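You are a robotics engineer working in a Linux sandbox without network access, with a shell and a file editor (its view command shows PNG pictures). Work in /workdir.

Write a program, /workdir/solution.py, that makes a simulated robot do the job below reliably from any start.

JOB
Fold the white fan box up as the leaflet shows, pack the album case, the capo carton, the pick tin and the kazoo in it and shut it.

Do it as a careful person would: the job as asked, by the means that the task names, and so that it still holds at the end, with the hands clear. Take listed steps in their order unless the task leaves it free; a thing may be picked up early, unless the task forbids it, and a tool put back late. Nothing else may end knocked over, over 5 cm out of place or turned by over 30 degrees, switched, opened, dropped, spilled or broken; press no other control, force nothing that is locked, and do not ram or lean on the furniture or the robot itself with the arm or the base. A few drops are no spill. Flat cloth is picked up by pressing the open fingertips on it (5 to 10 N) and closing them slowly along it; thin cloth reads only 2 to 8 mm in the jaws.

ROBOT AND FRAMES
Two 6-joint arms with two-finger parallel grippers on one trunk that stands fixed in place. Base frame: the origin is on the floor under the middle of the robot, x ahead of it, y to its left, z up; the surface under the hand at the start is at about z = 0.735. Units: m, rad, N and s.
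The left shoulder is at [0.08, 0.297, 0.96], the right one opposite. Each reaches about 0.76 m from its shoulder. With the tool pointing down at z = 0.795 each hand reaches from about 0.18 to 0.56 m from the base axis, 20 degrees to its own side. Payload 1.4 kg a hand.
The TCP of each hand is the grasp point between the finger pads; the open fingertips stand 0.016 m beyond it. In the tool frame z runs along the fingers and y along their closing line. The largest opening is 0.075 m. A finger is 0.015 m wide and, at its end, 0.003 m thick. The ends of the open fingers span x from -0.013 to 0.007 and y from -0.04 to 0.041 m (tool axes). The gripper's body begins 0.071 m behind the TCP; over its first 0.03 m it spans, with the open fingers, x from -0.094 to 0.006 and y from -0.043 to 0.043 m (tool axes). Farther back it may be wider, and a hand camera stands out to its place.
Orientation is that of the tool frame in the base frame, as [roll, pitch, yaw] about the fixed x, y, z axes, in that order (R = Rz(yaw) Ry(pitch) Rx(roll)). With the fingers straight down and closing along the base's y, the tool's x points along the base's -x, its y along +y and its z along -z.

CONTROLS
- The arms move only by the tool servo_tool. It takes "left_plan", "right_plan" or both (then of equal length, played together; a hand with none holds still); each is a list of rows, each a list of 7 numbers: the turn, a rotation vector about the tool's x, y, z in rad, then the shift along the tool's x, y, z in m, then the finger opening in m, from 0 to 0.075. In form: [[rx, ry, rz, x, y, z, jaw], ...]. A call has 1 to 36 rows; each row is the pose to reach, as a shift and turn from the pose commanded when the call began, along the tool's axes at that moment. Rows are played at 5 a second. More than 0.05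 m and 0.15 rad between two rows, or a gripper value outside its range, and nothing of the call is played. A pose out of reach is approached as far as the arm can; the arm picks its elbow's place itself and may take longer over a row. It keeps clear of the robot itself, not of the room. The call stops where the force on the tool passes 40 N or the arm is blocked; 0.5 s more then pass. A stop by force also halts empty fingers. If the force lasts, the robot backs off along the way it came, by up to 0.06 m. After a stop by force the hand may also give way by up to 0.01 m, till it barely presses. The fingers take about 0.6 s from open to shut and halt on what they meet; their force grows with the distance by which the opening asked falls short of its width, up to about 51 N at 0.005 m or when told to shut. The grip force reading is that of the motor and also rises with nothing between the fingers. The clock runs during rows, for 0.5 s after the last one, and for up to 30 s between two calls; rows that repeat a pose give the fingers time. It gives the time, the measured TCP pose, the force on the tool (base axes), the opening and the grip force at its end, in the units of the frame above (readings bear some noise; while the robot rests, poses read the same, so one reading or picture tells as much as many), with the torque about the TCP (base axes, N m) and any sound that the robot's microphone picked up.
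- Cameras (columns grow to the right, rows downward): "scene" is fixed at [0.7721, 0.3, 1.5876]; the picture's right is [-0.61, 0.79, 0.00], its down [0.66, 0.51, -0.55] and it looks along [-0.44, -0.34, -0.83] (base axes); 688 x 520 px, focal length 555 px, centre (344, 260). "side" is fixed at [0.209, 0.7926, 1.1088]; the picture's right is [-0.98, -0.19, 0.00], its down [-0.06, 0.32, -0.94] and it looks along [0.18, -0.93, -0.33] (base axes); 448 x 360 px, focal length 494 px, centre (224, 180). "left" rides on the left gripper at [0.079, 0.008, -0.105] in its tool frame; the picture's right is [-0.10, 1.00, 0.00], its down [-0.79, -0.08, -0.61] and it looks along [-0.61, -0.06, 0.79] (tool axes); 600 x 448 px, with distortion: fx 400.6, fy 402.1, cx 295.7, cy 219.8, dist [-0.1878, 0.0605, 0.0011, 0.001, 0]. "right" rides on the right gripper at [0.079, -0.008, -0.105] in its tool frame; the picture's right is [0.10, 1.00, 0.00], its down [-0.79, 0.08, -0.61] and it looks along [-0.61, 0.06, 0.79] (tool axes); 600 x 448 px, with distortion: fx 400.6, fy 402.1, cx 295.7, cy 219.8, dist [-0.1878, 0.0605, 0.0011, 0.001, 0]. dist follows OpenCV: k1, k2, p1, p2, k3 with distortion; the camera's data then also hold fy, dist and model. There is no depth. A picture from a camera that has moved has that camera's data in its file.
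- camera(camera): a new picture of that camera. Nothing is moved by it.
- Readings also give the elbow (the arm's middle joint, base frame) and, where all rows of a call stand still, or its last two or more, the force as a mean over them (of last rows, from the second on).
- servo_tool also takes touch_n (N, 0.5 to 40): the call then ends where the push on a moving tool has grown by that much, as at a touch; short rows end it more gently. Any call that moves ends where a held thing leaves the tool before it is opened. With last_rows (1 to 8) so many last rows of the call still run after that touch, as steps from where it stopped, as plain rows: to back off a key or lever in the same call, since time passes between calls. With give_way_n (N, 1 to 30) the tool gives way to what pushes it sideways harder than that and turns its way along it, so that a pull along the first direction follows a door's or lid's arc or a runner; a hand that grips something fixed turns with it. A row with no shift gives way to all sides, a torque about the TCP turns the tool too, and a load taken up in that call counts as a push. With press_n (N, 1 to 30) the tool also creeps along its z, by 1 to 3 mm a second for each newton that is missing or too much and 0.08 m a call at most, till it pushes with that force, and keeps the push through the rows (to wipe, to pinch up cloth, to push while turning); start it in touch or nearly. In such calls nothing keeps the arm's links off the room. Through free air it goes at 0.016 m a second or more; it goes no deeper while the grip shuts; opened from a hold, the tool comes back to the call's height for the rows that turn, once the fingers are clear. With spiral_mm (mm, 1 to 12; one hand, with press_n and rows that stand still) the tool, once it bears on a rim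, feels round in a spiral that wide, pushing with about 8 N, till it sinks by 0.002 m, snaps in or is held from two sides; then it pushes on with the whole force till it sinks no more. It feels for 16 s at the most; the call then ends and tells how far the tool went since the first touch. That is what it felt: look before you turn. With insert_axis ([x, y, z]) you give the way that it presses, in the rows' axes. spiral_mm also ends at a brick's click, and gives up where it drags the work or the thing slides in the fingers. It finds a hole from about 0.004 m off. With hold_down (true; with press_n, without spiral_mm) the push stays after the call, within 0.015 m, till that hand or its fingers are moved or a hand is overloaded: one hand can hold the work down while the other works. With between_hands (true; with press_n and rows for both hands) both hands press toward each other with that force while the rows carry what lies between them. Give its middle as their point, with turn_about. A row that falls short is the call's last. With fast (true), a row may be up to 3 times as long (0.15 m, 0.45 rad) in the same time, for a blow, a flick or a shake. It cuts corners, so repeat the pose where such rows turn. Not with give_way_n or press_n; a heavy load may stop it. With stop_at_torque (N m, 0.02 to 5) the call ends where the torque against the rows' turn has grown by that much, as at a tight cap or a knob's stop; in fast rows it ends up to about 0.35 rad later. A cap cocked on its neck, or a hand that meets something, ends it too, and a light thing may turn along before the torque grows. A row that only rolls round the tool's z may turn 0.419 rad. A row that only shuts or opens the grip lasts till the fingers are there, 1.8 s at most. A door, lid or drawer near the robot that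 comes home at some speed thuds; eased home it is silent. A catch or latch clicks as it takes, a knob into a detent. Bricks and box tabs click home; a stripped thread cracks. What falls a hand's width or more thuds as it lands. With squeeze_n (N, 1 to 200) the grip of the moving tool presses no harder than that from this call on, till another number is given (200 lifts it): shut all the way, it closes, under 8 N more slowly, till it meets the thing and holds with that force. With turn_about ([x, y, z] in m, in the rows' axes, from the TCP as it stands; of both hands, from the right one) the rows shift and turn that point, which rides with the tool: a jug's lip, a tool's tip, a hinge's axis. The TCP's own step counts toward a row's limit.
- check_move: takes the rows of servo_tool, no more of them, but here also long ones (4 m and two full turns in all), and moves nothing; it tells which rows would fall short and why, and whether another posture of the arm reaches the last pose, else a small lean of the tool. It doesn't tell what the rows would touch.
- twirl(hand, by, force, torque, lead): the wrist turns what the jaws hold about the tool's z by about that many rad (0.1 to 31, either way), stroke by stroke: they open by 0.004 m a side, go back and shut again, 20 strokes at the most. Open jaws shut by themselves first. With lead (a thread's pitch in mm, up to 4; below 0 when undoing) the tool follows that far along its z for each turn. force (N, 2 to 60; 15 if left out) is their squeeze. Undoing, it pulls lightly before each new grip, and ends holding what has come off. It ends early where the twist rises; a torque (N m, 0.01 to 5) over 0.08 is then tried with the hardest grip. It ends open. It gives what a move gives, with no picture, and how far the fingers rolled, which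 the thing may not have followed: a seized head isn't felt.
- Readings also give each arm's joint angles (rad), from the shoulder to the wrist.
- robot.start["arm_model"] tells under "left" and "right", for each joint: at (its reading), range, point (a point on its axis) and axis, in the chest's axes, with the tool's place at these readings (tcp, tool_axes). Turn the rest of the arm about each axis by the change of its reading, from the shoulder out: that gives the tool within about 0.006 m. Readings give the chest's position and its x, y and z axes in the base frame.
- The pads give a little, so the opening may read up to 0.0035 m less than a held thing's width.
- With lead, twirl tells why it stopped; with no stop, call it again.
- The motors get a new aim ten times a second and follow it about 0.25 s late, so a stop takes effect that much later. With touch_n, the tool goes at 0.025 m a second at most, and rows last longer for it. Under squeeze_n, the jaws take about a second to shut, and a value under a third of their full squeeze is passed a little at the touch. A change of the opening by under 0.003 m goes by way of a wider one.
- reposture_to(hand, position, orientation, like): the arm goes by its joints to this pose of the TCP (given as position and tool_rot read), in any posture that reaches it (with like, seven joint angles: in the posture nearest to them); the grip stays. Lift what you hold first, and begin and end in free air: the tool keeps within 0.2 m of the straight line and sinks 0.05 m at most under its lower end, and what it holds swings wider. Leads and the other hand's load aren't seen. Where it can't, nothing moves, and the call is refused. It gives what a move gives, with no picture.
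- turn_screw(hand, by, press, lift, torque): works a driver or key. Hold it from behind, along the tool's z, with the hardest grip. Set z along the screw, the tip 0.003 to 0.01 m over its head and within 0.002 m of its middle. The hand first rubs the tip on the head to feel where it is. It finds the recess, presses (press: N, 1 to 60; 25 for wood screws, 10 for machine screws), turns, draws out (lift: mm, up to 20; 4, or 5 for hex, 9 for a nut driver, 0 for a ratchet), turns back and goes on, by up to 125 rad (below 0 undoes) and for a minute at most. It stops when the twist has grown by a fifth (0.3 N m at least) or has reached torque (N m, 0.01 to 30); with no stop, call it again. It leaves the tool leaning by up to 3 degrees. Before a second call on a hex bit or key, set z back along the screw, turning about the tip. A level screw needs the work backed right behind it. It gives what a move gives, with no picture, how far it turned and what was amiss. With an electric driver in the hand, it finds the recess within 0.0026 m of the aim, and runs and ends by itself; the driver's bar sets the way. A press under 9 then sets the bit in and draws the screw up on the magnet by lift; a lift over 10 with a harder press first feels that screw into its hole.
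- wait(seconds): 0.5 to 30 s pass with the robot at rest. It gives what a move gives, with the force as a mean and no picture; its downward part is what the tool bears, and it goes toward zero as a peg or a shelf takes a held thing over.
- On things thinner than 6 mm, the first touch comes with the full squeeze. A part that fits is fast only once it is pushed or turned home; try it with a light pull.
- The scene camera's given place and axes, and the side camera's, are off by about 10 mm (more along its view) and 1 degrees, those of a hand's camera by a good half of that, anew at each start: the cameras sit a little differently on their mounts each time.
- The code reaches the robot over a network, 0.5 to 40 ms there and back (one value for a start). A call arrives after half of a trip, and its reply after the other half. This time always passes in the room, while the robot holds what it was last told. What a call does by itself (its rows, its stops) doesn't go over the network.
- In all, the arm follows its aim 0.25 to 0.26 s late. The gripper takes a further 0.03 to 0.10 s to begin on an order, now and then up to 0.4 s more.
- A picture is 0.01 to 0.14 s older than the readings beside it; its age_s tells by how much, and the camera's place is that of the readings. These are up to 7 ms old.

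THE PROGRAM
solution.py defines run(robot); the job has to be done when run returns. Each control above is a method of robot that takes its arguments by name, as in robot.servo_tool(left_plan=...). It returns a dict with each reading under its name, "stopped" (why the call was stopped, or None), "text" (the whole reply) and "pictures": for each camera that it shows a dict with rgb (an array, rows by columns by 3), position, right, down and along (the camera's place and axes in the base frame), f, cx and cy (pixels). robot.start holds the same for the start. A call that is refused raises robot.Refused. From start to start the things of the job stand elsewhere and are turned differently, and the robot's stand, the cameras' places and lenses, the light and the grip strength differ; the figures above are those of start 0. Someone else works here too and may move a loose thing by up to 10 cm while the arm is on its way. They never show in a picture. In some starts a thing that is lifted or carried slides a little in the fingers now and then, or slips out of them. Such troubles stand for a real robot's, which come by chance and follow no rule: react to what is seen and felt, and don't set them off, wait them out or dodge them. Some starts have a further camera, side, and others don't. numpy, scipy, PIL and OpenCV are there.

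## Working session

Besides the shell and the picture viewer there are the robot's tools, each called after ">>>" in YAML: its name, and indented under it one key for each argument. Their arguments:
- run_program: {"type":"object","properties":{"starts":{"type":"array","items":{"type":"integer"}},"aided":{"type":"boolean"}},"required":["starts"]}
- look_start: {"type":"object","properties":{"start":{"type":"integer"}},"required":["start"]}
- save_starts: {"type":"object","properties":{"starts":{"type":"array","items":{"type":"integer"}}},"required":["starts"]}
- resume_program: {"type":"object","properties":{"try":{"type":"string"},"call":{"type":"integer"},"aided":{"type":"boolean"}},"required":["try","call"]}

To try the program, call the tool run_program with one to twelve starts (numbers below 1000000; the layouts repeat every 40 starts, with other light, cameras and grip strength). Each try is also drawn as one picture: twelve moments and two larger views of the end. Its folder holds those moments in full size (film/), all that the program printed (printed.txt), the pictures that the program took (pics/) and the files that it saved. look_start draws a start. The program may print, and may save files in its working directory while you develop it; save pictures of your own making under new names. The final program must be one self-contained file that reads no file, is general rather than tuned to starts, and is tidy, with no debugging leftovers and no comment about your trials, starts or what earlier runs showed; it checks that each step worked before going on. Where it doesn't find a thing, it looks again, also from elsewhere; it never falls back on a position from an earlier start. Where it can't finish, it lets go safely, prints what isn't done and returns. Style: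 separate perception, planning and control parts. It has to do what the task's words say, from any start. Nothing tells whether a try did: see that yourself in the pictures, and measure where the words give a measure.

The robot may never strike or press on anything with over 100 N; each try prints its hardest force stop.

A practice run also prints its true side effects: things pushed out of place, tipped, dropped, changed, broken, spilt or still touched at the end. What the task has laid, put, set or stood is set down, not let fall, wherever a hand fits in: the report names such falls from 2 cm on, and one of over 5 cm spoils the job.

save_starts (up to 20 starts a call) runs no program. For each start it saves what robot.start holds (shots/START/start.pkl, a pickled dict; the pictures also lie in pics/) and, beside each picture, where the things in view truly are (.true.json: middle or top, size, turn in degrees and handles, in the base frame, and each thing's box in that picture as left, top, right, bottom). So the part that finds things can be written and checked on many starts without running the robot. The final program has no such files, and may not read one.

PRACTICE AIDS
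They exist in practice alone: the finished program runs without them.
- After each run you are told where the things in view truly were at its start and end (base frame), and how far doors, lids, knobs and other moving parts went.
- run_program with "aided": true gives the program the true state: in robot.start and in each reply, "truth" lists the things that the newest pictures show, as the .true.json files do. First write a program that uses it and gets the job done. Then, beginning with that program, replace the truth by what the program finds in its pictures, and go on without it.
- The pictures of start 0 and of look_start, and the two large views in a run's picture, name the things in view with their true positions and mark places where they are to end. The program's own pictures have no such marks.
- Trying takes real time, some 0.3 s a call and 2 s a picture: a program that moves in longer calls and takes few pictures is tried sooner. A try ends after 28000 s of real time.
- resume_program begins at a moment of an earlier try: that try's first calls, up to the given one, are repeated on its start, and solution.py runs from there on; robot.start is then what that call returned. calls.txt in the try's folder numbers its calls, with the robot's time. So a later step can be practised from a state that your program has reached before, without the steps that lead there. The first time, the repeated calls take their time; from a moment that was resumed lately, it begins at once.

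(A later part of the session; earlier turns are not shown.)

```bash
cd /workdir; wc -l src/*.py; cat dev/x_roll.py; cat solution.py; cat dev/harness.py
```

```text
   153 src/a_geometry.py
   134 src/b_arm.py
   116 src/c_box.py
   445 src/e_vision.py
   110 src/f_room.py
    94 src/g_tracker.py
   111 src/h_ways.py
   522 src/i_styles.py
   264 src/j_planner.py
   122 src/k_control.py
   241 src/l_worker.py
   249 src/m_job.py
  2561 total
import harness,os
from harness import print,truth_state,SH
import numpy as np
def make(variant):
  def hook(job,J,P):
    from m_job import Way,polar,inverse,apply
    self=job
    def st(tag,roller):
        tb,tf=truth_state(P.th); t=inverse(job.tracker.box)@job.rig.measured('left'); w=job.rig.width('left')
        print(tag,'A',apply(t,roller.tip(-w/2)).round(),'w%.1f'%w,'F',(np.array(job.rig.readings['left_contact_force'])@job.tracker.box[:3,:3]).round(),' '.join(f'{SH[n]}={tf[n]:.0f}' for n in('front wall','wall top','inner wall','far wall','far front ear','near wall','near front ear')))
    def roll_inner_wall():
        roller, holder = self.get_ready(self.planner.stages["inner wall"][0])
        holder, held = self.hold_near_wall(holder)
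        self.do((holder, holder.press(held, 93 - holder.angle, 5)))
        self.tracker.expect({"near wall": (90, 3)}); self.tracker.unsettle(4, 1.5)
        self.look(roller.hand); self.rig.view('scene')
        grip, angle = self.grip_on_box(holder), self.angle("front wall")
        def go(tag,ways): self.do((roller,ways)); self.follow(holder,grip); st(tag,roller)
        go('up',roller.stand_up(angle))
        variant(go,roller,Way,polar,job)
        raise SystemExit
    job.roll_inner_wall=roll_inner_wall
  return hook
import sys; sys.path.insert(0,'/workdir/dev')
import harness,x_roll
def variant(go,r,Way,polar,job):
    roll=r.roll(); go('r45',roll[:3]); go('r90',roll[3:]+[Way(rows=5)])
    f=r.inner_finger
    for k in range(3):
        go('press',[f(41,50,-3,46,(-2,-13),4),Way(rows=3)])
        go('l7',[f(41,57,-3,46,(-1,-7),3),Way(rows=3)])
        go('l4',[f(41,58,-3,46,(-1,-4),3),Way(rows=3)])
        go('l2',[f(41,60,-3,46,(-1,-2),3),Way(rows=3)])
    go('d30',r.descend()[:2]); go('d8',r.descend()[2:])
def run(robot): harness.launch(robot,resume='/workdir/runs/063_start0/inner_wall.pkl',hook=x_roll.make(variant))
"""development wrapper: logging, truth comparison, checkpoints"""
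import sys,pickle,time,traceback,types,os,shutil,glob
import numpy as np
np.set_printoptions(precision=1,suppress=True,linewidth=200)
TN={'far wall':'left side','near wall':'right side','far front ear':'left front ear','far back ear':'left back ear','near front ear':'right front ear','near back ear':'right back ear','far wing':'left lid wing','near wing':'right lid wing','flap':'lid flap','front wall':'front wall','wall top':'wall top','inner wall':'inner wall','back wall':'back wall','lid':'lid'}
SH={'far wall':'FS','near wall':'NS','far front ear':'ffe','far back ear':'fbe','near front ear':'nfe','near back ear':'nbe','far wing':'fw','near wing':'nw','flap':'F','front wall':'FW','wall top':'WT','inner wall':'IW','back wall':'BW','lid':'L','base':'T'}
def truth_state(th):
    b=th.get('white fan box')
    if not b: return None,{}
    yaw=(b['yaw'])%360-180; t=b.get('tilt',0); f={n:th['white fan box '+m]['now'] for n,m in TN.items() if 'now' in th.get('white fan box '+m,{})}
    f['base']=t if t>3 else 0
    if 'back wall' in f: f['back wall']-=f['base']
    back=81.5*(1-np.cos(np.radians(f['base'])))
    return np.array([b['centre'][0]*1e3-np.sin(np.radians(yaw))*back,b['centre'][1]*1e3+np.cos(np.radians(yaw))*back,yaw]),f
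import builtins
TRACE=[]
def print(*a):
    if not TRACE: TRACE.append(open('trace.txt','w'))
    builtins.print(*a,file=TRACE[0],flush=True)
class Proxy:
    def __init__(s,robot): s.r=robot; s.start=robot.start; s.Refused=robot.Refused; s.n=0; s.th={}; s.calls=[]; s.note(robot.start)
    def note(s,r): s.th.update({t['name']:t for t in r.get('truth',[])}); s.now={t['name'] for t in r.get('truth',[])}
    def __getattr__(s,name):
        def call(**k):
            r=getattr(s.r,name)(**k); s.n+=1; s.note(r)
            fr=[f'{f.name}:{f.lineno}' for f in traceback.extract_stack()[:-1] if f.filename.endswith(('m_job.py','n_pack.py'))][-1:]
            s.calls.append(dict(n=s.n,name=name,at=fr,r={a:b for a,b in r.items() if a not in('pictures','truth')},truth=truth_state(s.th),aim={h:s.job.rig.aimed(h).tool for h in('left','right')} if hasattr(s,'job') and 'job' in s.__dict__ else None,box=s.job.tracker.box if 'job' in s.__dict__ else None,belief=s.job.tracker.belief.mean.copy() if 'job' in s.__dict__ else None))
            for l in r.get('text','').split('\n'):
                if l.startswith(('stopped','heard')) or 'out of reach' in l: print(f'  [{s.n}]',fr,l[:150])
            return r
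        return call
def launch(robot,resume=None,until=None,cheat=False,hook=None,verbose=0):
    os.makedirs('src',exist_ok=True)
    for f in glob.glob('/workdir/src/*.py'): shutil.copy(f,'src')
    sys.path.insert(0,os.path.abspath('src')); sys.dont_write_bytecode=True
    import m_job as J
    P=Proxy(robot); looks=[]
    if resume:
        st=pickle.load(open(resume,'rb')); P.start=dict(robot.start,**st['readings']); P.start['pictures']={c:None for c in st['cams']}; P.n=st['n']; P.th=st['th']
    job=J.Job(P); P.job=job
    if resume:
        job.tracker.__dict__.update(st['tracker']); job.rig.arms=st['arms']; job.planner.room=st['room']; job.planner.maps=st['maps'] if st.get('ver')==VER() else {}
        job.list_steps_order=st['order']; job.planner.stages={n:job.planner.stages[n] for n in (*[o for o in st['order'] if o in job.planner.stages],*job.planner.stages)}
        keep=dict(job.planner.stages); al={s[0]:s for s in job.list_steps()}; job.planner.stages=keep; job.steps=[al[n] for n in al if n not in st['done']]
        for k,v in st.get('extra',{}).items(): setattr(job,k,v)
    done=list(st['done']) if resume else []
    T=job.tracker; correct=T.correct
    def logged(views,doubts=()):
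        before=pickle.dumps(T.__dict__ and {k:v for k,v in T.__dict__.items() if not callable(v)}); ok=correct(views,doubts); tb,tf=truth_state(P.th)
        looks.append(dict(n=P.n,tracker=before,views=[(v.camera,v.src) for v in views],doubts=doubts,truth=(tb,tf),ok=ok,th=dict(P.th)))
        f=T.folds; last=logged.__dict__.setdefault('last',{}); ch=[n for n in f if abs(f[n]-last.get(n,0))>4 or (n in tf and abs(f[n]-tf[n])>4 and abs(f[n]-tf[n]-last.get('e'+n,0))>2)]
        for n in ch: last[n]=f[n]; last['e'+n]=f[n]-tf.get(n,f[n])
        e=T.belief['box']-tb if tb is not None else np.zeros(3); jump=np.abs(e-last.get('e',np.zeros(3)))*[1,1,2]; last['e']=e
        if ch or not ok or jump.max()>3 or verbose: print(f" [{P.n}] {'+'.join(v.camera[0]+v.camera[1]*(v.camera[0]=='s') for v in views)} {'' if ok else 'LOST '}box {T.belief['box'].round().astype(int)} e{e}",' '.join(f"{SH[n]}={f[n]:.0f}"+(f"/{tf[n]:.0f}" if n in tf else '') for n in ch))
        if cheat and tb is not None:
            for n in tf:
                if abs(f[n]-tf[n])>9: T.belief.reset(n,tf[n],3); print('   cheat',n)
        return ok
    T.correct=logged
    def view(camera):
        pic=P.camera(camera=camera)['pictures'][camera]; v=J.View(camera,pic,job.rig.readings); import cv2
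        v.src=({k:(cv2.imencode('.png',np.asarray(x))[1] if k=='rgb' else x) for k,x in pic.items()},{k:x for k,x in job.rig.readings.items() if k not in('pictures','truth')}); return v
    job.rig.view=view
    insist=job.insist
    def step(name,skill,tries):
        pickle.dump(dict(tracker={k:v for k,v in T.__dict__.items() if not callable(v)},arms=job.rig.arms,room=job.planner.room,maps=job.planner.maps,ver=VER(),order=list(job.planner.stages),done=list(done),n=P.n,th=P.th,cams=job.fixed_cameras,readings={k:x for k,x in job.rig.readings.items() if k not in('pictures','truth')},extra={k:getattr(job,k) for k in('goods',) if hasattr(job,k)}),open(name.replace(' ','_')+'.pkl','wb'))
        if name==until: raise SystemExit
        print(f'{name} @{P.n} t{job.rig.readings.get("time",0):.0f}')
        def tried(n):
            try: return skill(n)
            except J.Interrupted as e: print('  interrupted:',str(e)[:60]); raise
        insist(name,tried,tries); done.append(name)
    job.insist=step
    carry=job.carry
    def carried(goal): print('  carry to',goal); carry(goal)
    job.carry=carried
    gr=job.get_ready
    def ready(task):
        parts=gr(task); d=' '.join(describe(p) for p in parts)
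        if d!=ready.__dict__.get('d'): print('  ',d)
        ready.d=d; return parts
    job.get_ready=ready
    if hook: hook(job,J,P)
    try: job.work()
    except SystemExit: pass
    except Exception as e: m=('EXC',repr(e),[f'{f.name}:{f.lineno}' for f in traceback.extract_tb(e.__traceback__)][2:]); print(*m); builtins.print(*m)
    finally: pickle.dump(dict(looks=looks,calls=P.calls),open('log.pkl','wb')); print('end @',P.n)
def describe(p):
    s=f'{type(p).__name__}-{p.hand[0]}'
    if hasattr(p,'stance'): return s+f'(f{p.stance.facing} l{p.stance.lean:.0f})'
    a=p.axes; return s+'(y%.0f %.0f %.0f)'%(np.degrees(np.arctan2(-a[0,1],a[1,1])),*np.degrees(np.arcsin(a[:2,2])))
def VER():
    import hashlib; return hashlib.md5(b''.join(open(f'/workdir/src/{n}.py','rb').read() for n in('i_styles','j_planner'))).hexdigest()
```

```bash
cd /workdir; cat src/a_*.py src/c_*.py src/h_*.py
```

```text
"""Folds the white fan box, packs the four goods into it and shuts it.

Lengths are in mm, forces in N, joint angles in rad and all other angles in degrees.
The box frame has its origin on the table under the middle of the box's base, u (x) toward the far side wall,
v (y) toward the front wall and z up.

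Parts: geometry, models (arm, box, goods), perception, planning, control, skills and the job itself.
"""
import itertools
from dataclasses import dataclass, field, replace

import cv2
import numpy as np
from scipy.ndimage import gaussian_filter1d, maximum_filter1d
from scipy.spatial.transform import Rotation

# ======================================================================================================================
# Geometry
# ======================================================================================================================

X, Y, Z = np.eye(3)
TABLE_Z = 735.0


class Unfinished(Exception):
    """A step of the job could not be done."""


def sin(degrees):
    return np.sin(np.radians(degrees))


def cos(degrees):
    return np.cos(np.radians(degrees))


def angle_of(x, y):
    return np.degrees(np.arctan2(y, x))


def wrap(degrees, period=360):
    return (degrees + period / 2) % period - period / 2


def length(vector):
    return float(np.linalg.norm(vector))


def unit(vector):
    return np.asarray(vector, float) / max(length(vector), 1e-9)


def cross(a, b):
    return np.array([a[1] * b[2] - a[2] * b[1], a[2] * b[0] - a[0] * b[2], a[0] * b[1] - a[1] * b[0]])


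def rotation(vector):
    """The matrix of a rotation vector in rad."""
    x, y, z = vector
    size = (x * x + y * y + z * z) ** 0.5
    skew = np.array([[0.0, -z, y], [z, 0.0, -x], [-y, x, 0.0]])
    if size < 1e-9:
        return np.eye(3) + skew
    return np.eye(3) + np.sin(size) / size * skew + (1 - np.cos(size)) / size ** 2 * skew @ skew


def rotation_vector(matrix):
    return Rotation.from_matrix(matrix).as_rotvec()


def turn(axis, degrees):
    return rotation(np.radians(degrees) * np.asarray(axis, float))


def pose(matrix=np.eye(3), position=(0, 0, 0)):
    result = np.eye(4)
    result[:3, :3], result[:3, 3] = matrix, position
    return result


def poses_about(axis, angles, position=(0, 0, 0)):
    """Frames turned about the axis with this number, for an array of angles in rad."""
    first, second = (axis + 1) % 3, (axis + 2) % 3
    result = np.zeros(np.shape(angles) + (4, 4))
    result[..., first, first] = result[..., second, second] = np.cos(angles)
    result[..., second, first] = np.sin(angles)
    result[..., first, second] = -result[..., second, first]
    result[..., axis, axis] = result[..., 3, 3] = 1
    result[..., :3, 3] = position
    return result


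def inverse(frame):
    return pose(frame[:3, :3].T, -frame[:3, :3].T @ frame[:3, 3])


def apply(frames, points):
    """Points of a frame, or of each of an array of frames, in the frame outside."""
    origins = frames[..., :3, 3]
    return points @ np.swapaxes(frames[..., :3, :3], -1, -2) + (origins[..., None, :] if np.ndim(points) > 1 else origins)


def within(frames, points):
    """The reverse of apply."""
    return (points - frames[..., None, :3, 3]) @ frames[..., :3, :3]


def shifted(frame, shift):
    """The frame moved along the base axes."""
    return pose(frame[:3, :3], frame[:3, 3] + shift)


def hinged(point, axis, degrees):
    """The motion about an axis through a point."""
    matrix = turn(axis, degrees)
    return pose(matrix, point - matrix @ point)


def on_table(places):
    """The frame, or the frames, for x, y and yaw."""
    places = np.asarray(places, float)
    return poses_about(2, np.radians(places[..., 2]), places * [1, 1, 0] + TABLE_Z * Z)


def place_of(frame):
    """x, y and yaw of a frame."""
    return np.array([frame[0, 3], frame[1, 3], angle_of(frame[0, 0], frame[1, 0])])


def between(first, second, share):
    step = rotation_vector(first[:3, :3].T @ second[:3, :3])
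    return pose(first[:3, :3] @ rotation(share * step), first[:3, 3] + share * (second[:3, 3] - first[:3, 3]))


def separation(first, second):
    """Distance and angle between two poses."""
    trace = np.trace(first[:3, :3].T @ second[:3, :3])
    return length(second[:3, 3] - first[:3, 3]), np.degrees(np.arccos(np.clip((trace - 1) / 2, -1, 1)))


def corners(low, high):
    return grid(*zip(low, high))


def block_distance(points, low, high):
    """Signed distance of points from a block along the axes."""
    outside = np.maximum(np.asarray(low) - points, points - np.asarray(high))
    return np.linalg.norm(np.maximum(outside, 0), axis=-1) + np.minimum(outside.max(-1), 0)


def grid(*axes):
    """All combinations of the values, as rows."""
    return np.stack(np.meshgrid(*axes, indexing="ij"), -1).reshape(-1, len(axes)).astype(float)
from a_geometry import *
# ======================================================================================================================
# Model of the box
# ======================================================================================================================

CARD = 2.6
SIDE_CREASE, END_CREASE, EAR_CREASE = 91.5, 81.5, 78.2
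LID_CREASE, WING_CREASE, FLAP_CREASE = -135.2, 86.8, -287.8
WALL_HEIGHT = 53.4


@dataclass
class Panel:
    """One stiff part of the blank. Its outline is given as the blank lies flat."""
    name: str
    parent: str
    crease: tuple          # a point on the crease
    outward: tuple         # from the crease into the panel
    outline: list          # counter-clockwise
    creases: tuple = ()    # for each side of the outline that is a crease: its number and the panel that turns on it
    holes: list = field(default_factory=list)

    def __post_init__(self):
        self.outline = np.array(self.outline, float)
        self.pivot = np.array([*self.crease, CARD / 2])
        self.axis = cross(np.array([*self.outward, 0.0]), Z)
        hull = cv2.convexHull(self.outline.astype(np.float32))[:, 0].astype(float)
        sides = np.roll(hull, -1, 0) - hull
        self.normals = np.column_stack([sides[:, 1], -sides[:, 0]]) / np.linalg.norm(sides, axis=1)[:, None]
        self.limits = (self.normals * hull).sum(1)

    def covers(self, points, margin=0.0):
        return (points[..., :2] @ self.normals.T < self.limits + margin).all(-1)

    def mirrored(self, across_u, names):
        """The panel's twin on the other side of the v axis or of the u axis."""
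        flip = np.array([-1, 1] if across_u else [1, -1])
        count = len(self.outline)
        return Panel(self.name.replace(*names), self.parent.replace(*names), self.crease * flip, self.outward * flip,
                     (self.outline * flip)[::-1],
                     tuple(((count - 2 - k) % count, name.replace(*names)) for k, name in self.creases))


def symmetric(half):
    """An outline from its half at u > 0."""
    return half + [(-u, v) for u, v in reversed(half)]


def make_panels():
    """The panels, each after the one it hangs on. The base and the back wall both turn on the back crease."""
    slots = [[(a, 72.1), (a, 76.5), (b, 76.5), (b, 72.1)] for a, b in ((32.1, 68.9), (-68.9, -32.1))]
    side = Panel("far wall", "base", (SIDE_CREASE, 0), (1, 0),
                 [(SIDE_CREASE, -78), (144.7, -78), (144.7, 78), (SIDE_CREASE, 78)],
                 ((0, "far back ear"), (2, "far front ear"), (3, "far wall")))
    front_ear = Panel("far front ear", "far wall", (0, EAR_CREASE), (0, 1),
                      [(94.9, EAR_CREASE), (143, EAR_CREASE), (142.4, 118.7), (132.9, 137.6), (94.9, 137.9)],
                      ((0, "far front ear"),))
    wing = Panel("far wing", "lid", (WING_CREASE, 0), (1, 0),
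                 [(WING_CREASE, -280), (131.7, -263), (131.7, -190), (129.2, -184), (122.6, -171.5), (113, -157),
                  (104.7, -148.3), (94, -141.6), (WING_CREASE, -140.8)], ((8, "far wing"),))
    far_half = [side, front_ear, front_ear.mirrored(False, ("front", "back")), wing]
    middle = [
        Panel("base", "", (0, -END_CREASE), (0, 1), symmetric([(SIDE_CREASE, -END_CREASE), (SIDE_CREASE, END_CREASE)]),
              ((0, "far wall"), (1, "front wall"), (2, "near wall"), (3, "back wall")), slots),
        Panel("front wall", "base", (0, END_CREASE), (0, 1), symmetric([(93, END_CREASE), (93, 134.5)]),
              ((1, "wall top"), (3, "front wall"))),
        Panel("wall top", "front wall", (0, 134.5), (0, 1), symmetric([(89, 134.5), (89, 141.5)]),
              ((1, "inner wall"), (3, "wall top"))),
        Panel("inner wall", "wall top", (0, 141.5), (0, 1),
              symmetric([(89, 141.5), (86, 192), (67, 192), (65, 195), (36, 195), (34, 192)]), ((11, "inner wall"),)),
        Panel("back wall", "", (0, -END_CREASE), (0, -1), symmetric([(91.5, LID_CREASE), (91.5, -END_CREASE)]),
              ((1, "back wall"), (3, "lid"))),
        Panel("lid", "back wall", (0, LID_CREASE), (0, -1), symmetric([(87.5, FLAP_CREASE), (87.5, LID_CREASE)]),
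              ((0, "far wing"), (1, "lid"), (2, "near wing"), (3, "flap"))),
        Panel("flap", "lid", (0, FLAP_CREASE), (0, -1), symmetric([(71, -332), (82, FLAP_CREASE)]), ((1, "flap"),))]
    return {panel.name: panel for panel in middle + far_half + [p.mirrored(True, ("far", "near")) for p in far_half]}


PANELS = make_panels()


def panel_frames(box, folds):
    """Where each panel is, for the box frame and the fold angles by name."""
    frames = {"": box}
    for name, panel in PANELS.items():
        frames[name] = frames[panel.parent] @ hinged(panel.pivot, panel.axis, folds.get(name, 0.0))
    del frames[""]
    return frames


def lineage(name):
    """The panels whose folding moves this one."""
    return [name] + lineage(PANELS[name].parent) if name else []


def outline_samples(outline, spacing):
    """Points along a closed outline, their outward normals and the number of the side of each."""
    points, normals, sides = [], [], []
    for number, (start, end) in enumerate(zip(outline, np.roll(outline, -1, 0))):
        count = int(length(end - start) / spacing)
        direction = unit(end - start)
        for share in (np.arange(count) + 0.5) / max(count, 1):
            points.append([*(start + share * (end - start)), 0])
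            normals.append([direction[1], -direction[0], 0])
            sides.append(number)
    return np.array(points), np.array(normals), np.array(sides)


def card_points(folds, left_out=()):
    """Points on the edges of the panels, in the box frame, but for those that turn with the ones left out."""
    return np.vstack([apply(frame, RIMS[name]) for name, frame in panel_frames(np.eye(4), folds).items()
                      if not set(left_out) & set(lineage(name))])


RIMS = {name: np.vstack([outline_samples(panel.outline, 20)[0], np.pad(panel.outline, ((0, 0), (0, 1)))])
        for name, panel in PANELS.items()}
from c_box import *
from b_arm import *
# ======================================================================================================================
# Planning: paths of a hand
# ======================================================================================================================

DOWN = np.diag([-1.0, 1.0, -1.0])
SHUT = 2.0


@dataclass
class Way:
    """A point of a hand's path. What is left out stays as it was at the point before."""
    tool: np.ndarray = None
    pushes: list = None       # pairs of a force and the point of the tool that exerts it
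    jaw: float = None
    rows: int = 0             # 0: as many as the stride needs
    stride: float = 30.0
    gliding: bool = False     # the opening changes row by row, not at once

    def wrench(self, tool):
        """Force and moment about the TCP."""
        return sum((np.r_[force, cross(tool[:3, :3] @ point, force)] for force, point in self.pushes), np.zeros(6))


def turned_wrench(frames, wrenches):
    axes = np.swapaxes(frames[..., :3, :3], -1, -2)
    return np.concatenate([wrenches[..., :3] @ axes, wrenches[..., 3:] @ axes], -1)


def path_rows(ways, tool, wrench, jaw):
    """The pose, wrench and opening of each row of a path that begins in the given state."""
    rows = []
    for way in ways:
        next_tool = tool if way.tool is None else way.tool
        next_wrench = wrench if way.pushes is None else way.wrench(next_tool)
        next_jaw = jaw if way.jaw is None else way.jaw
        distance, angle = separation(tool, next_tool)
        count = way.rows or int(np.ceil(max(distance / way.stride, angle / 6, length((next_wrench - wrench)[:3]) / 4, 1)))
        for share in np.arange(1, count + 1) / count:
            rows.append((between(tool, next_tool, share), wrench + share * (next_wrench - wrench),
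                         jaw + share * (next_jaw - jaw) if way.gliding else next_jaw))
        tool, wrench, jaw = next_tool, next_wrench, next_jaw
    return rows


def path_points(ways):
    """The poses, wrenches and openings at the points of a path, as arrays."""
    rows = path_rows([replace(way, rows=1) for way in ways], ways[0].tool, np.zeros(6), SHUT)
    return [np.array(values) for values in zip(*rows)]


def pointing(yaw=0.0, lean_x=0.0, lean_y=0.0):
    """Tool axes with the fingers down but leaning toward x and y. At yaw 0 the camera is on the side of -x."""
    return rotation(np.radians([lean_y, -lean_x, 0])) @ turn(Z, yaw) @ DOWN


def placed(axes, contact, point):
    """The tool pose with these axes whose contact point lies at the point."""
    return pose(axes, np.asarray(point, float) - axes @ contact)


def raised(way, height, **options):
    return Way(shifted(way.tool, height * Z), **options)


@dataclass
class Stance:
    """A hand that works in the upright x-z plane of a frame, with its closing line in that plane.

    facing is the side, along the frame's y, to which the fingers widen; the camera is on the other one.
    lean points the fingers toward that side, out of the plane; a tilt points them toward x, within it.
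    """
    hand: str
    frame: np.ndarray
    facing: int
    lean: float = 0.0

    def tip(self, offset=0.0):
        """The point of the fingertips that comes down first, this far from their middle toward x."""
        return np.array([np.interp(self.lean, [-3, 3], [-8, 6]), -self.facing * offset, TIP_Z])

    def way(self, x, z, tilt, contact, force=None, **options):
        axes = turn(Y, -tilt) @ turn(Z, 90 * self.facing) @ DOWN @ turn(Y, -self.lean)
        if force is not None:
            options["pushes"] = [self.push(*force, contact)]
        return Way(self.frame @ placed(axes, contact, (x, 0, z)), **options)

    def push(self, x, z, contact):
        return self.frame[:3, :3] @ [x, 0, z], contact

    def locate(self, tool, contact):
        """x and z of a point of the tool."""
        return apply(inverse(self.frame) @ tool, contact)[::2]


def crease_frame(name, along, folds):
    """The frame on a panel's crease, with x into the unfolded panel, in the box frame. along is its u or v."""
    panel = PANELS[name]
    origin = np.where(np.equal(panel.outward, 0), along, panel.crease)
    parent = panel_frames(np.eye(4), folds).get(panel.parent, np.eye(4))
    return parent @ pose(turn(Z, angle_of(*panel.outward)), (*origin, 0))


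def lengthwise(hand, u, lean):
    """A stance whose x is the box's v, with the camera toward the near side."""
    return Stance(hand, pose(turn(Z, 90), (u, 0, 0)), -1, lean)


def polar(radius, degrees):
    return radius * np.array([cos(degrees), sin(degrees)])
```

```bash
cd /workdir; cat src/i_*.py
```

```text
from h_ways import *
# ======================================================================================================================
# Planning: the parts that a hand can play. Their paths are in the box frame.
# ======================================================================================================================

WALLS_UP = {"far wall": 77, "near wall": 77}


class Part:
    """One hand's share in a step, done in one style. The lower its cost, the better the style."""
    hand = ""
    cost = 0.0
    works = ()       # the panels that it moves
    footing = ()     # points that need the table under them

    def hover(self):
        """Where the hand waits and looks before it begins."""
        raise NotImplementedError

    def preview(self):
        """The ways that stand for its whole path."""
        raise NotImplementedError


class Looker(Part):
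    """Points the hand's camera at a spot, from a height of the fingertips."""

    def __init__(self, hand, spot, axes, height, cost=0.0):
        self.hand, self.cost = hand, cost
        sight, camera = axes @ [-0.61, 0, 0.79], axes @ [79, 0, -121]
        self.tool = placed(axes, TIP_Z * Z, np.array([*spot, 0]) + sight * (height + camera[2]) / sight[2] - camera)

    def hover(self):
        return Way(self.tool, [], WIDEST)

    def preview(self):
        return [self.hover()]


class StancePart(Part):
    def __init__(self, stance, cost=0.0):
        self.stance, self.hand, self.cost = stance, stance.hand, cost
        self.way, self.tip, self.push = stance.way, stance.tip, stance.push


PANEL_REACH = {"far wall": 53.5, "near wall": 53.5, "far wing": 44.9, "near wing": 44.9, "flap": 44.2}


class Folder(StancePart):
    """Folds a panel with one hand: the inner finger presses beside the crease, the outer one works on the panel."""

    def __init__(self, name, stance, cost=0.0):
        super().__init__(stance, cost)
        self.name, self.works, self.reach = name, (name,), PANEL_REACH[name]
        self.opening = min(WIDEST, self.reach + 21.5)
        self.footing = [apply(stance.frame, (-12, 0, 0))]

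    def moved(self, shift):
        """The same for a crease that was felt to lie farther out."""
        return type(self)(self.name, replace(self.stance, frame=self.stance.frame @ pose(position=shift * X)))

    def inner(self, opening):
        return self.tip(-opening / 2)

    def outer(self, opening):
        return self.tip(opening / 2)

    def hover(self):
        return self.way(-11, 75, 0, self.inner(self.opening), jaw=self.opening, pushes=[])

    def take_raised_edge(self, angle, press, pull):
        wide, opening = self.inner(self.opening), self.reach * cos(angle) + 5
        return [self.way(-11, 8, -1, wide, stride=22), self.way(-11, 2, -1, wide, (0, -press)),
                self.way(-5, 2, -1, self.inner(opening), (-pull, -press), jaw=20, rows=7)]


class Lifter(Folder):
    """Lifts a panel a little by the friction of its edge on the outer finger."""
    PRESS, PULL, SQUEEZE = 19, 7, 12

    def touch_edge(self):
        outer = self.outer(self.opening)
        return [self.way(self.reach + 8, 8, -6, outer, stride=22), self.way(self.reach + 8, 0, -6, outer, (0, -1.5), rows=2),
                self.way(self.reach - 3, 0, -6, outer, (-2.5, -1.5), rows=3)]

    def nudge_edge(self, by):
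        return [self.way(self.reach - 3 - by, 0, -6, self.outer(self.opening), rows=2)]

    def take_flat_edge(self, x):
        """Shifts the weight from the outer finger, which stands at x, to the inner one while the jaws close."""
        ways = [self.way(x, 0, -4.5, self.outer(self.opening), (-3, -self.PRESS))]
        for number in range(8):
            share, jaw = (number + 1) / 8, self.opening - 3.5 * (number // 2 + 1)
            width = max(jaw, self.opening - 9)
            pushes = [self.push(-3 - (self.PULL - 3) * share, -self.PRESS * (1 - share), self.outer(width)),
                      self.push(0, -self.PRESS * share, self.inner(width))]
            ways.append(self.way(x, 0, 4 * share - 4.5, self.outer(width), pushes=pushes, jaw=jaw, rows=1))
        return ways

    def swing(self, angle, inner_x, squeeze, loads, gains):
        """Tilts the hand about the inner fingertip, so that the outer pad carries the edge up by the gains.

        loads are the press and the pull on the box at the beginning and at the end.
        """
        height, ways = self.reach * sin(angle), []
        for gain, (press, pull) in zip(gains, np.linspace(*loads, len(gains) + 1)[1:]):
            now = angle + gain
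            edge = polar(self.reach, now) - [inner_x, 0]
            width = np.sqrt(edge @ edge - height ** 2)
            tilt = angle_of(*edge) - angle_of(width, height)
            normal = squeeze + (pull * cos(tilt) + press * sin(tilt)) / 2
            friction = (230 / self.reach * min(1, gain / 8) - normal * sin(now - tilt)) / cos(now - tilt)
            on_edge = polar(-normal, tilt) + polar(friction, tilt + 90)
            pushes = [self.push(*(-on_edge - [pull, press]), self.inner(width)),
                      self.push(*on_edge, self.outer(width) - height * Z)]
            ways.append(self.way(inner_x, 2, tilt - 1, self.inner(width), pushes=pushes, jaw=20, rows=1))
        return ways

    def first_swing(self, width):
        return self.swing(0, self.reach - width, self.SQUEEZE, ((self.PRESS, self.PULL), (16, 3)), range(3, 34, 3))

    @staticmethod
    def loads(angle):
        """Squeeze, press and pull for a panel that is up by this angle already."""
        return [np.interp(angle, (5, 20), values) for values in ((11, 8), (17, 12), (5, 1))]

    def further_swing(self, angle):
        squeeze, press, pull = self.loads(angle)
        return self.swing(angle, -4, squeeze, ((press, pull), (12, 1)), range(4, 45, 4))

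    def let_go(self):
        return [self.way(-10, 6, 22, self.inner(self.opening), jaw=self.opening, pushes=[], rows=4), self.hover()]

    def preview(self):
        return [self.hover(), self.take_flat_edge(self.reach)[0], self.first_swing(self.reach + 13)[-1],
                self.further_swing(12)[-1]]


class Bender(Folder):
    """Stands a raised panel up, pinches it at its crease and bends it over."""

    def stand_up(self, angle):
        return [self.way(-2, 2, 15, self.inner(self.reach * cos(angle) + 2), (0, -11), rows=4)]

    def pinch(self):
        return [self.way(-2, 3, 18, self.tip(), (0, -7), jaw=0, rows=8)]

    def pinched(self, tilt, **options):
        return self.way(*(polar(6, 90 + tilt) + [0, 1.2]), tilt, self.tip(), **options)

    def bend(self):
        pushes = [self.push(4, 0, self.tip()), self.push(-4, -4, self.tip() - 40 * Z)]
        return [self.pinched(30, force=(0, -4)), self.pinched(47 if "wall" in self.name else 30, pushes=pushes, rows=4)]

    def let_go(self):
        return [self.pinched(-5, force=(0, -1)), Way(jaw=30, rows=3), self.way(10, 80, -5, self.tip(), pushes=[])]

    def preview(self):
        return [self.hover(), self.take_raised_edge(35, 11, 1)[-1], replace(self.bend()[-1], jaw=3), self.let_go()[0]]


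class Overfolder(Folder):
    """Presses a standing panel almost flat on its neighbour, so that it springs back to upright."""
    PRESS, RADIUS = 20, 27

    def __init__(self, name, stance, cost=0.0):
        super().__init__(name, stance, cost)
        self.stand = -self.reach

    def hover(self):
        return self.way(self.stand, 70, 0, self.inner(WIDEST), jaw=WIDEST, pushes=[])

    def close_in(self):
        return [self.way(self.stand, 10, 0, self.inner(WIDEST), stride=20),
                self.way(self.stand, 2, 0, self.inner(WIDEST), (0, -self.PRESS)),
                self.way(self.stand, 2, 2, self.inner(2 - self.stand), (0, -self.PRESS), jaw=25, rows=7)]

    def fold_over(self, inner_x):
        ways = []
        for angle in (90, 105, 120, 135, 148, 158):
            span = polar(self.RADIUS, angle) + [1.5 * sin(angle) - inner_x, 0]
            width, on_panel = length(span), polar(230 / self.RADIUS * min(1, (angle - 60) / 50), angle + 90)
            pushes = [self.push(*(-on_panel - [0, self.PRESS]), self.inner(width)), self.push(*on_panel, self.outer(width))]
            ways.append(self.way(inner_x, 2, angle_of(*span), self.inner(width), pushes=pushes, jaw=width,
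                                 rows=6 if angle == 90 else 3, gliding=True))
        return ways

    def let_go(self):
        wide = self.inner(WIDEST)
        return [self.way(self.stand, 4, 25, wide, jaw=WIDEST, pushes=[], rows=6, gliding=True),
                self.way(self.stand, 6, 5, wide), self.hover()]

    def preview(self):
        return [self.hover(), self.close_in()[1], *self.fold_over(self.stand)[1::2]]


def lowest_tip(axes):
    """The point of the shut fingertips that comes down first."""
    points = grid((-8, 6), (-4, 4), [TIP_Z])
    weights = np.exp(-points @ axes[2] + TIP_Z * axes[2, 2])
    return weights @ points / weights.sum()


class Presser(Part):
    """Holds the box down with the shut fingertips."""

    def __init__(self, hand, spot, axes, force, cost=0.0):
        self.hand, self.spot, self.axes, self.force, self.cost = hand, spot, axes, force, cost
        self.footing = [np.array([*spot, 0])]

    def at(self, height, force=0.0, **options):
        tip = lowest_tip(self.axes)
        return Way(placed(self.axes, tip, (*self.spot, height)), [(-force * Z, tip)], **options)

    def hover(self):
        return self.at(95, jaw=SHUT)

    def press(self):
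        return [self.at(10, stride=22), self.at(2, self.force)]

    def let_go(self):
        return [self.at(2), self.hover()]

    def preview(self):
        return [self.hover(), self.press()[-1]]


SHUT_BLADE = np.vstack([finger_points(SHUT, sign, np.arange(TIP_Z, -56, -3)) for sign in (-1, 1)]) - TIP_Z * Z


class Sweeper(Part):
    """Sweeps an ear round its crease with the shut fingertips."""
    RADIUS = 46
    # The ear's angle, how far its wall gives way and the height of the fingertips.
    SWEEP = ((20, 9, 20), (45, 10, 28), (70, 8, 35), (95, 1, 35), (115, -5, 33), (135, -5, 30), (140, -5, 30))

    def __init__(self, hand, name, axes):
        self.hand, self.name, self.axes = hand, name, axes
        self.works = (PANELS[name].parent,)
        self.side, self.end = PANELS[self.works[0]].outward[0], PANELS[name].outward[1]
        overhangs = [self.overhang(angle, WALLS_UP[self.works[0]] + 3, 21) / 30 for angle in (10, 45, 80)]
        self.cost = np.maximum(overhangs, 0.2) @ [12, 8, 2] - 4.4

    def directions(self, angle, wall):
        """Up the ear's crease, from it along the ear, and the way that the ear moves."""
        inward = np.array([-self.side * sin(wall), 0, cos(wall)])
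        return (np.array([self.side * cos(wall), 0, sin(wall)]), cos(angle) * self.end * Y + sin(angle) * inward,
                cos(angle) * inward - sin(angle) * self.end * Y)

    def overhang(self, angle, wall, height):
        """How far the fingers stand out toward the ear, below its top edge."""
        up, _, onward = self.directions(angle, wall)
        blade = SHUT_BLADE @ self.axes.T
        return (blade[blade @ up < 51.5 - height] @ onward).max()

    def at(self, angle, wall, height, **options):
        up, along, onward = self.directions(angle, wall)
        point = np.array([self.side * SIDE_CREASE, self.end * EAR_CREASE, CARD / 2]) + height * up + self.RADIUS * along
        return Way(placed(self.axes, TIP_Z * Z, point - (self.overhang(angle, wall, height) + CARD / 2) * onward), **options)

    def hover(self):
        return raised(self.at(-15, WALLS_UP[self.works[0]], 18), 70, jaw=SHUT, pushes=[])

    def get_behind(self, angle, wall):
        behind = self.at(angle - 17, wall, 18, stride=20)
        return [raised(behind, 55), behind]

    def sweep(self, angle, wall):
        return [self.at(ear, min(wall + give, 91), height, stride=15) for ear, give, height in self.SWEEP if ear > angle]

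    def let_go(self, wall):
        clear = self.at(78, wall - 1, 35)
        return [self.at(115, wall - 5, 33), clear, raised(clear, 55)]

    def preview(self):
        wall = WALLS_UP[self.works[0]]
        return [self.hover(), self.at(-17, wall, 18), *self.sweep(0, wall)[1::2]]


class Pincher(StancePart):
    """Pinches a standing wall or wing, to hold the box or to slide it."""

    def __init__(self, name, angle, stance, cost=0.0):
        super().__init__(stance, cost)
        self.name, self.angle, self.works = name, angle, (name,)

    def for_folds(self, folds):
        return type(self)(self.name, folds[self.name], self.stance)

    def at(self, radius, angle, force=None, **options):
        return self.way(*(polar(radius, angle) + [0, CARD / 2]), angle - 90, self.tip(), force, **options)

    def hover(self):
        return self.at(90, self.angle, jaw=45, pushes=[])

    def take(self):
        return [self.at(17, self.angle, stride=22), self.at(17, self.angle + 2, jaw=0, rows=6)]

    def let_go(self):
        return [Way(pushes=[], rows=2), self.at(17, self.angle, jaw=38, rows=3), self.hover()]

    def preview(self):
        return [self.hover(), self.take()[-1]]


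class WallHolder(Pincher):
    """Holds the near wall while the other hand works on the front."""

    @staticmethod
    def roll(tool):
        """Rolls the box about its far side, which lifts the front edge off the table."""
        return [Way(hinged(SIDE_CREASE * X, Y, 16) @ tool)]

    def press(self, tool, turn_by, rows):
        """Presses the wall down on the table and turns it inward."""
        return [Way(hinged(PANELS[self.name].pivot, Y, turn_by) @ tool, [(-10 * Z, self.tip())], rows=rows)]

    def preview(self):
        tool = self.take()[-1].tool
        return [self.hover(), replace(self.roll(tool)[0], jaw=3), *self.press(tool, 12, 1)]


FRONT_REACH = 110.5


class FrontWorker(StancePart):
    """Pushes the front wall, with the inner wall that hangs on it, round its crease."""
    TILT = -35

    def behind_edge(self, v, z, force=None, **options):
        return self.way(v, z, self.TILT, self.tip(-8) - 18 * Z, force, **options)

    def at_angle(self, angle, rows=2):
        force = polar(-np.interp(angle, (20, 55), (4, 0)), angle) + polar(2.1, angle + 90)
        return self.behind_edge(*(polar(FRONT_REACH, angle) + [END_CREASE, 0]), force, rows=rows)

    def inner_finger(self, v, z, tilt, opening, force, rows):
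        return self.way(v, z, tilt, self.tip(-opening / 2), force, jaw=opening, rows=rows)


class Scooper(FrontWorker):
    """Gets under the lifted front edge and raises the front wall."""
    works = ("front wall",)

    def hover(self):
        return self.behind_edge(212, 95, jaw=SHUT, pushes=[])

    def reach_under(self):
        return [self.behind_edge(212, 25, stride=20), self.behind_edge(190, 25, (-2, 0), stride=12)]

    def raise_wall(self):
        return [self.at_angle(angle) for angle in (25, 33, 42, 52, 62)] + [
            self.inner_finger(106, 85, -32, SHUT, (-2.3, 0.6), 3), self.inner_finger(84, 84, -32, SHUT, (-3, 0), 4)]

    def let_go(self):
        return [self.inner_finger(106, 85, -32, SHUT, (-1, 0), 3), self.behind_edge(160, 90, (0, 0), rows=4),
                self.behind_edge(190, 100)]

    def preview(self):
        return [self.hover(), self.reach_under()[0], self.at_angle(42), self.raise_wall()[-1]]


class Roller(FrontWorker):
    """Rolls the inner wall over the ears and down into the box."""
    works = ("front wall",)
    ROLL = ((15, -30, 8, 0), (30, -28, 9, 0), (45, -25, 10, 1), (60, -22, 11, 2), (75, -18, 12, 3), (90, -14, 13, 3))

    def hover(self):
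        return self.behind_edge(195, 115, jaw=SHUT, pushes=[])

    def stand_up(self, angle):
        behind = self.behind_edge(*(polar(FRONT_REACH + 14, angle - 8) + [END_CREASE, 0]), stride=20)
        return [behind] + [self.at_angle(a) for a in np.arange(angle + 5, 63, 10)] + [
            self.inner_finger(106, 85, -32, 10, (-2.3, 0.6), 3), self.inner_finger(84, 84, -32, 30, (-3, 0), 4)]

    def roll(self):
        return [self.inner_finger(*(polar(27, 90 + angle) + [80, 57]), tilt, 30,
                                  polar(push, 180 + angle) + polar(drag, 90 + angle), 2)
                for angle, tilt, push, drag in self.ROLL]

    def descend(self):
        return [self.inner_finger(41, z, tilt, 46, force, 4)
                for z, tilt, force in ((52, -3, (-3, -11)), (30, 0, (1, -12)), (8, 0, (1, -14)))]

    def close(self):
        return [self.way(77.5, 12, 0, self.tip(), (0, -5), jaw=16, rows=10, gliding=True),
                Way(pushes=[], jaw=12, rows=3), Way(jaw=8.5, rows=5, gliding=True), Way(rows=3)]

    def let_go(self):
        return [Way(jaw=30, rows=3), self.way(77.5, 90, 0, self.tip())]

    def preview(self):
        return [self.hover(), self.stand_up(45)[-1], self.roll()[-1], self.descend()[-1], self.let_go()[-1]]


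class TopPresser(StancePart):
    """Presses on the top of the front wall with the shut fingertips."""
    works = ("front wall",)

    def __init__(self, stance, tilt, cost=0.0):
        super().__init__(stance, cost)
        self.tilt = tilt

    def at(self, v, z, force=None, **options):
        return self.way(v, z, self.tilt, self.tip(np.clip(-self.tilt, -4, 4)), force, **options)

    def hover(self):
        return self.at(77, 110, jaw=SHUT, pushes=[])

    def press(self, force):
        return [self.at(77, 66, stride=15), Way(rows=2), self.at(77, 56, (0, -8), rows=4), self.at(77, 56, (0, -force), rows=9)]

    def let_go(self):
        return [Way(pushes=[], rows=5), self.hover()]

    def preview(self):
        return [self.hover(), self.press(22)[-1]]


class Tilter(StancePart):
    """Pushes the tray up about the back crease, which folds the back wall while the lid stays on the table."""
    works = ("base",)
    TILT = -45

    def at(self, angle, gap=0.0, push=6.0, **options):
        lever = polar(164.5 + gap, angle) + polar(30, angle + 90)
        heading = angle_of(*lever)
        force = polar(-push, heading) + polar(1.45 * min(1, angle / 10) * (push > 0), heading + 90)
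        return self.way(*(lever + [-END_CREASE, 1.5]), self.TILT, self.tip(-4), force, **options)

    def hover(self):
        return raised(self.at(0, 22, 0), 65, jaw=SHUT, pushes=[])

    def touch(self):
        return [self.at(0, 22, 0, stride=20), Way(rows=6), self.at(0, 3, 0, rows=2), self.at(0, rows=4)]

    def tilt(self):
        return [self.at(angle, rows=2) for angle in (5, 10, 16, 23, 30, 38, 46, 54, 62, 70, 78, 86)]

    def let_go(self):
        return [self.at(angle, push=3, rows=2) for angle in (78, 70, 62, 54, 47)] + [self.at(47, 5, 0, rows=2), self.at(47, 45, 0)]

    def preview(self):
        return [self.hover(), self.at(0, 22, 0), self.at(40), self.at(86), self.let_go()[-1]]


class Leveller(StancePart):
    """Pushes the tilted tray down by the top of its front wall."""
    works = ("base",)

    def at(self, angle, height, **options):
        return self.way(*(polar(160, angle) + polar(height, angle + 90) + [-END_CREASE, 1.5]), -25, self.tip(), **options)

    def hover(self, angle=34):
        return self.at(angle, 90, jaw=SHUT, pushes=[])

    def push_down(self, angle):
        return [self.hover(angle), Way(rows=2), self.at(angle, 55, stride=10),
                *(self.at(a, 55, rows=2) for a in np.linspace(angle, 0, 8)[1:]), self.at(0, 115)]

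    def preview(self):
        return [self.hover(), self.at(20, 55), self.at(0, 55)]


class LidPusher(StancePart):
    """Pushes the lid from behind, up and over the tray."""
    works = ("back wall",)
    RADIUS = 70

    def behind(self, wall, gap=0.0, **options):
        """Behind the lid's outer edge, for a back wall at this angle."""
        return self.way(-END_CREASE - 206 * cos(wall) + 14 - gap, 206 * sin(wall) - 25, 45, self.tip(4), **options)

    def on_lid(self, lid, radius, wall=90, tilt=45, force=None, **options):
        along, onward = polar(1, 180 - wall - lid), polar(1, 90 - wall - lid)
        point = polar(53.7, 180 - wall) + [-END_CREASE, 1.5] + radius * along - 1.5 * onward
        if np.ndim(force) == 0:
            force = (force or 220 / radius) * (onward - min(0.6, cos(lid) / sin(max(lid, 1))) * along)
        return self.way(*point, tilt, self.tip(4), force, **options)

    def hover(self, wall=34):
        return raised(self.behind(wall, 45), 50, jaw=SHUT, pushes=[])

    def raise_lid(self, wall):
        return ([self.behind(angle, stride=15) for angle in np.arange(wall, 62, 7)]
                + [self.on_lid(0, 120, angle, force=1, stride=15) for angle in (70, 80, 90)]
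                + [self.on_lid(*stage, stride=12) for stage in ((5, 112), (12, 102), (20, 92), (27, 84), (35, 76))]
                + [self.lower(45)])

    def lower(self, lid, force=None):
        return self.on_lid(lid, self.RADIUS, tilt=40, force=force, rows=4)

    def press_shut(self):
        return [self.on_lid(90, self.RADIUS, tilt=35, force=14, rows=8)]

    def preview(self):
        return [self.hover(), self.behind(34, 35), self.on_lid(0, 120), self.lower(45), self.lower(55, (5, -5)),
                self.lower(79, (5.5, -12)), self.press_shut()[0]]


class Tucker(TopPresser):
    """Holds the tray down while the lid comes up, then tucks the flap in behind the front wall."""
    works = ("front wall", "back wall")

    def hold(self):
        return [self.at(79, 64, stride=15), self.at(79, 56, (0, -12))]

    def brace(self):
        return [self.at(79, 56, (-3, -12), rows=10)]

    def before_flap(self, v, z, force=None, **options):
        return self.way(v, z, -16, self.tip(-4), force, **options)

    def stand_back(self):
        return [Way(pushes=[], rows=3), self.at(95, 70), self.before_flap(108, 88)]

    def withdraw(self):
        return [self.before_flap(80, 68, (0, 0), rows=4), self.before_flap(125, 90), self.before_flap(190, 130)]

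    def preview(self):
        return [self.hover(), self.hold()[-1], self.brace()[0], self.brace()[0], self.before_flap(67, 88, (-6, -1)),
                self.before_flap(66, 66, (-6, 0)), self.withdraw()[-1]]
```

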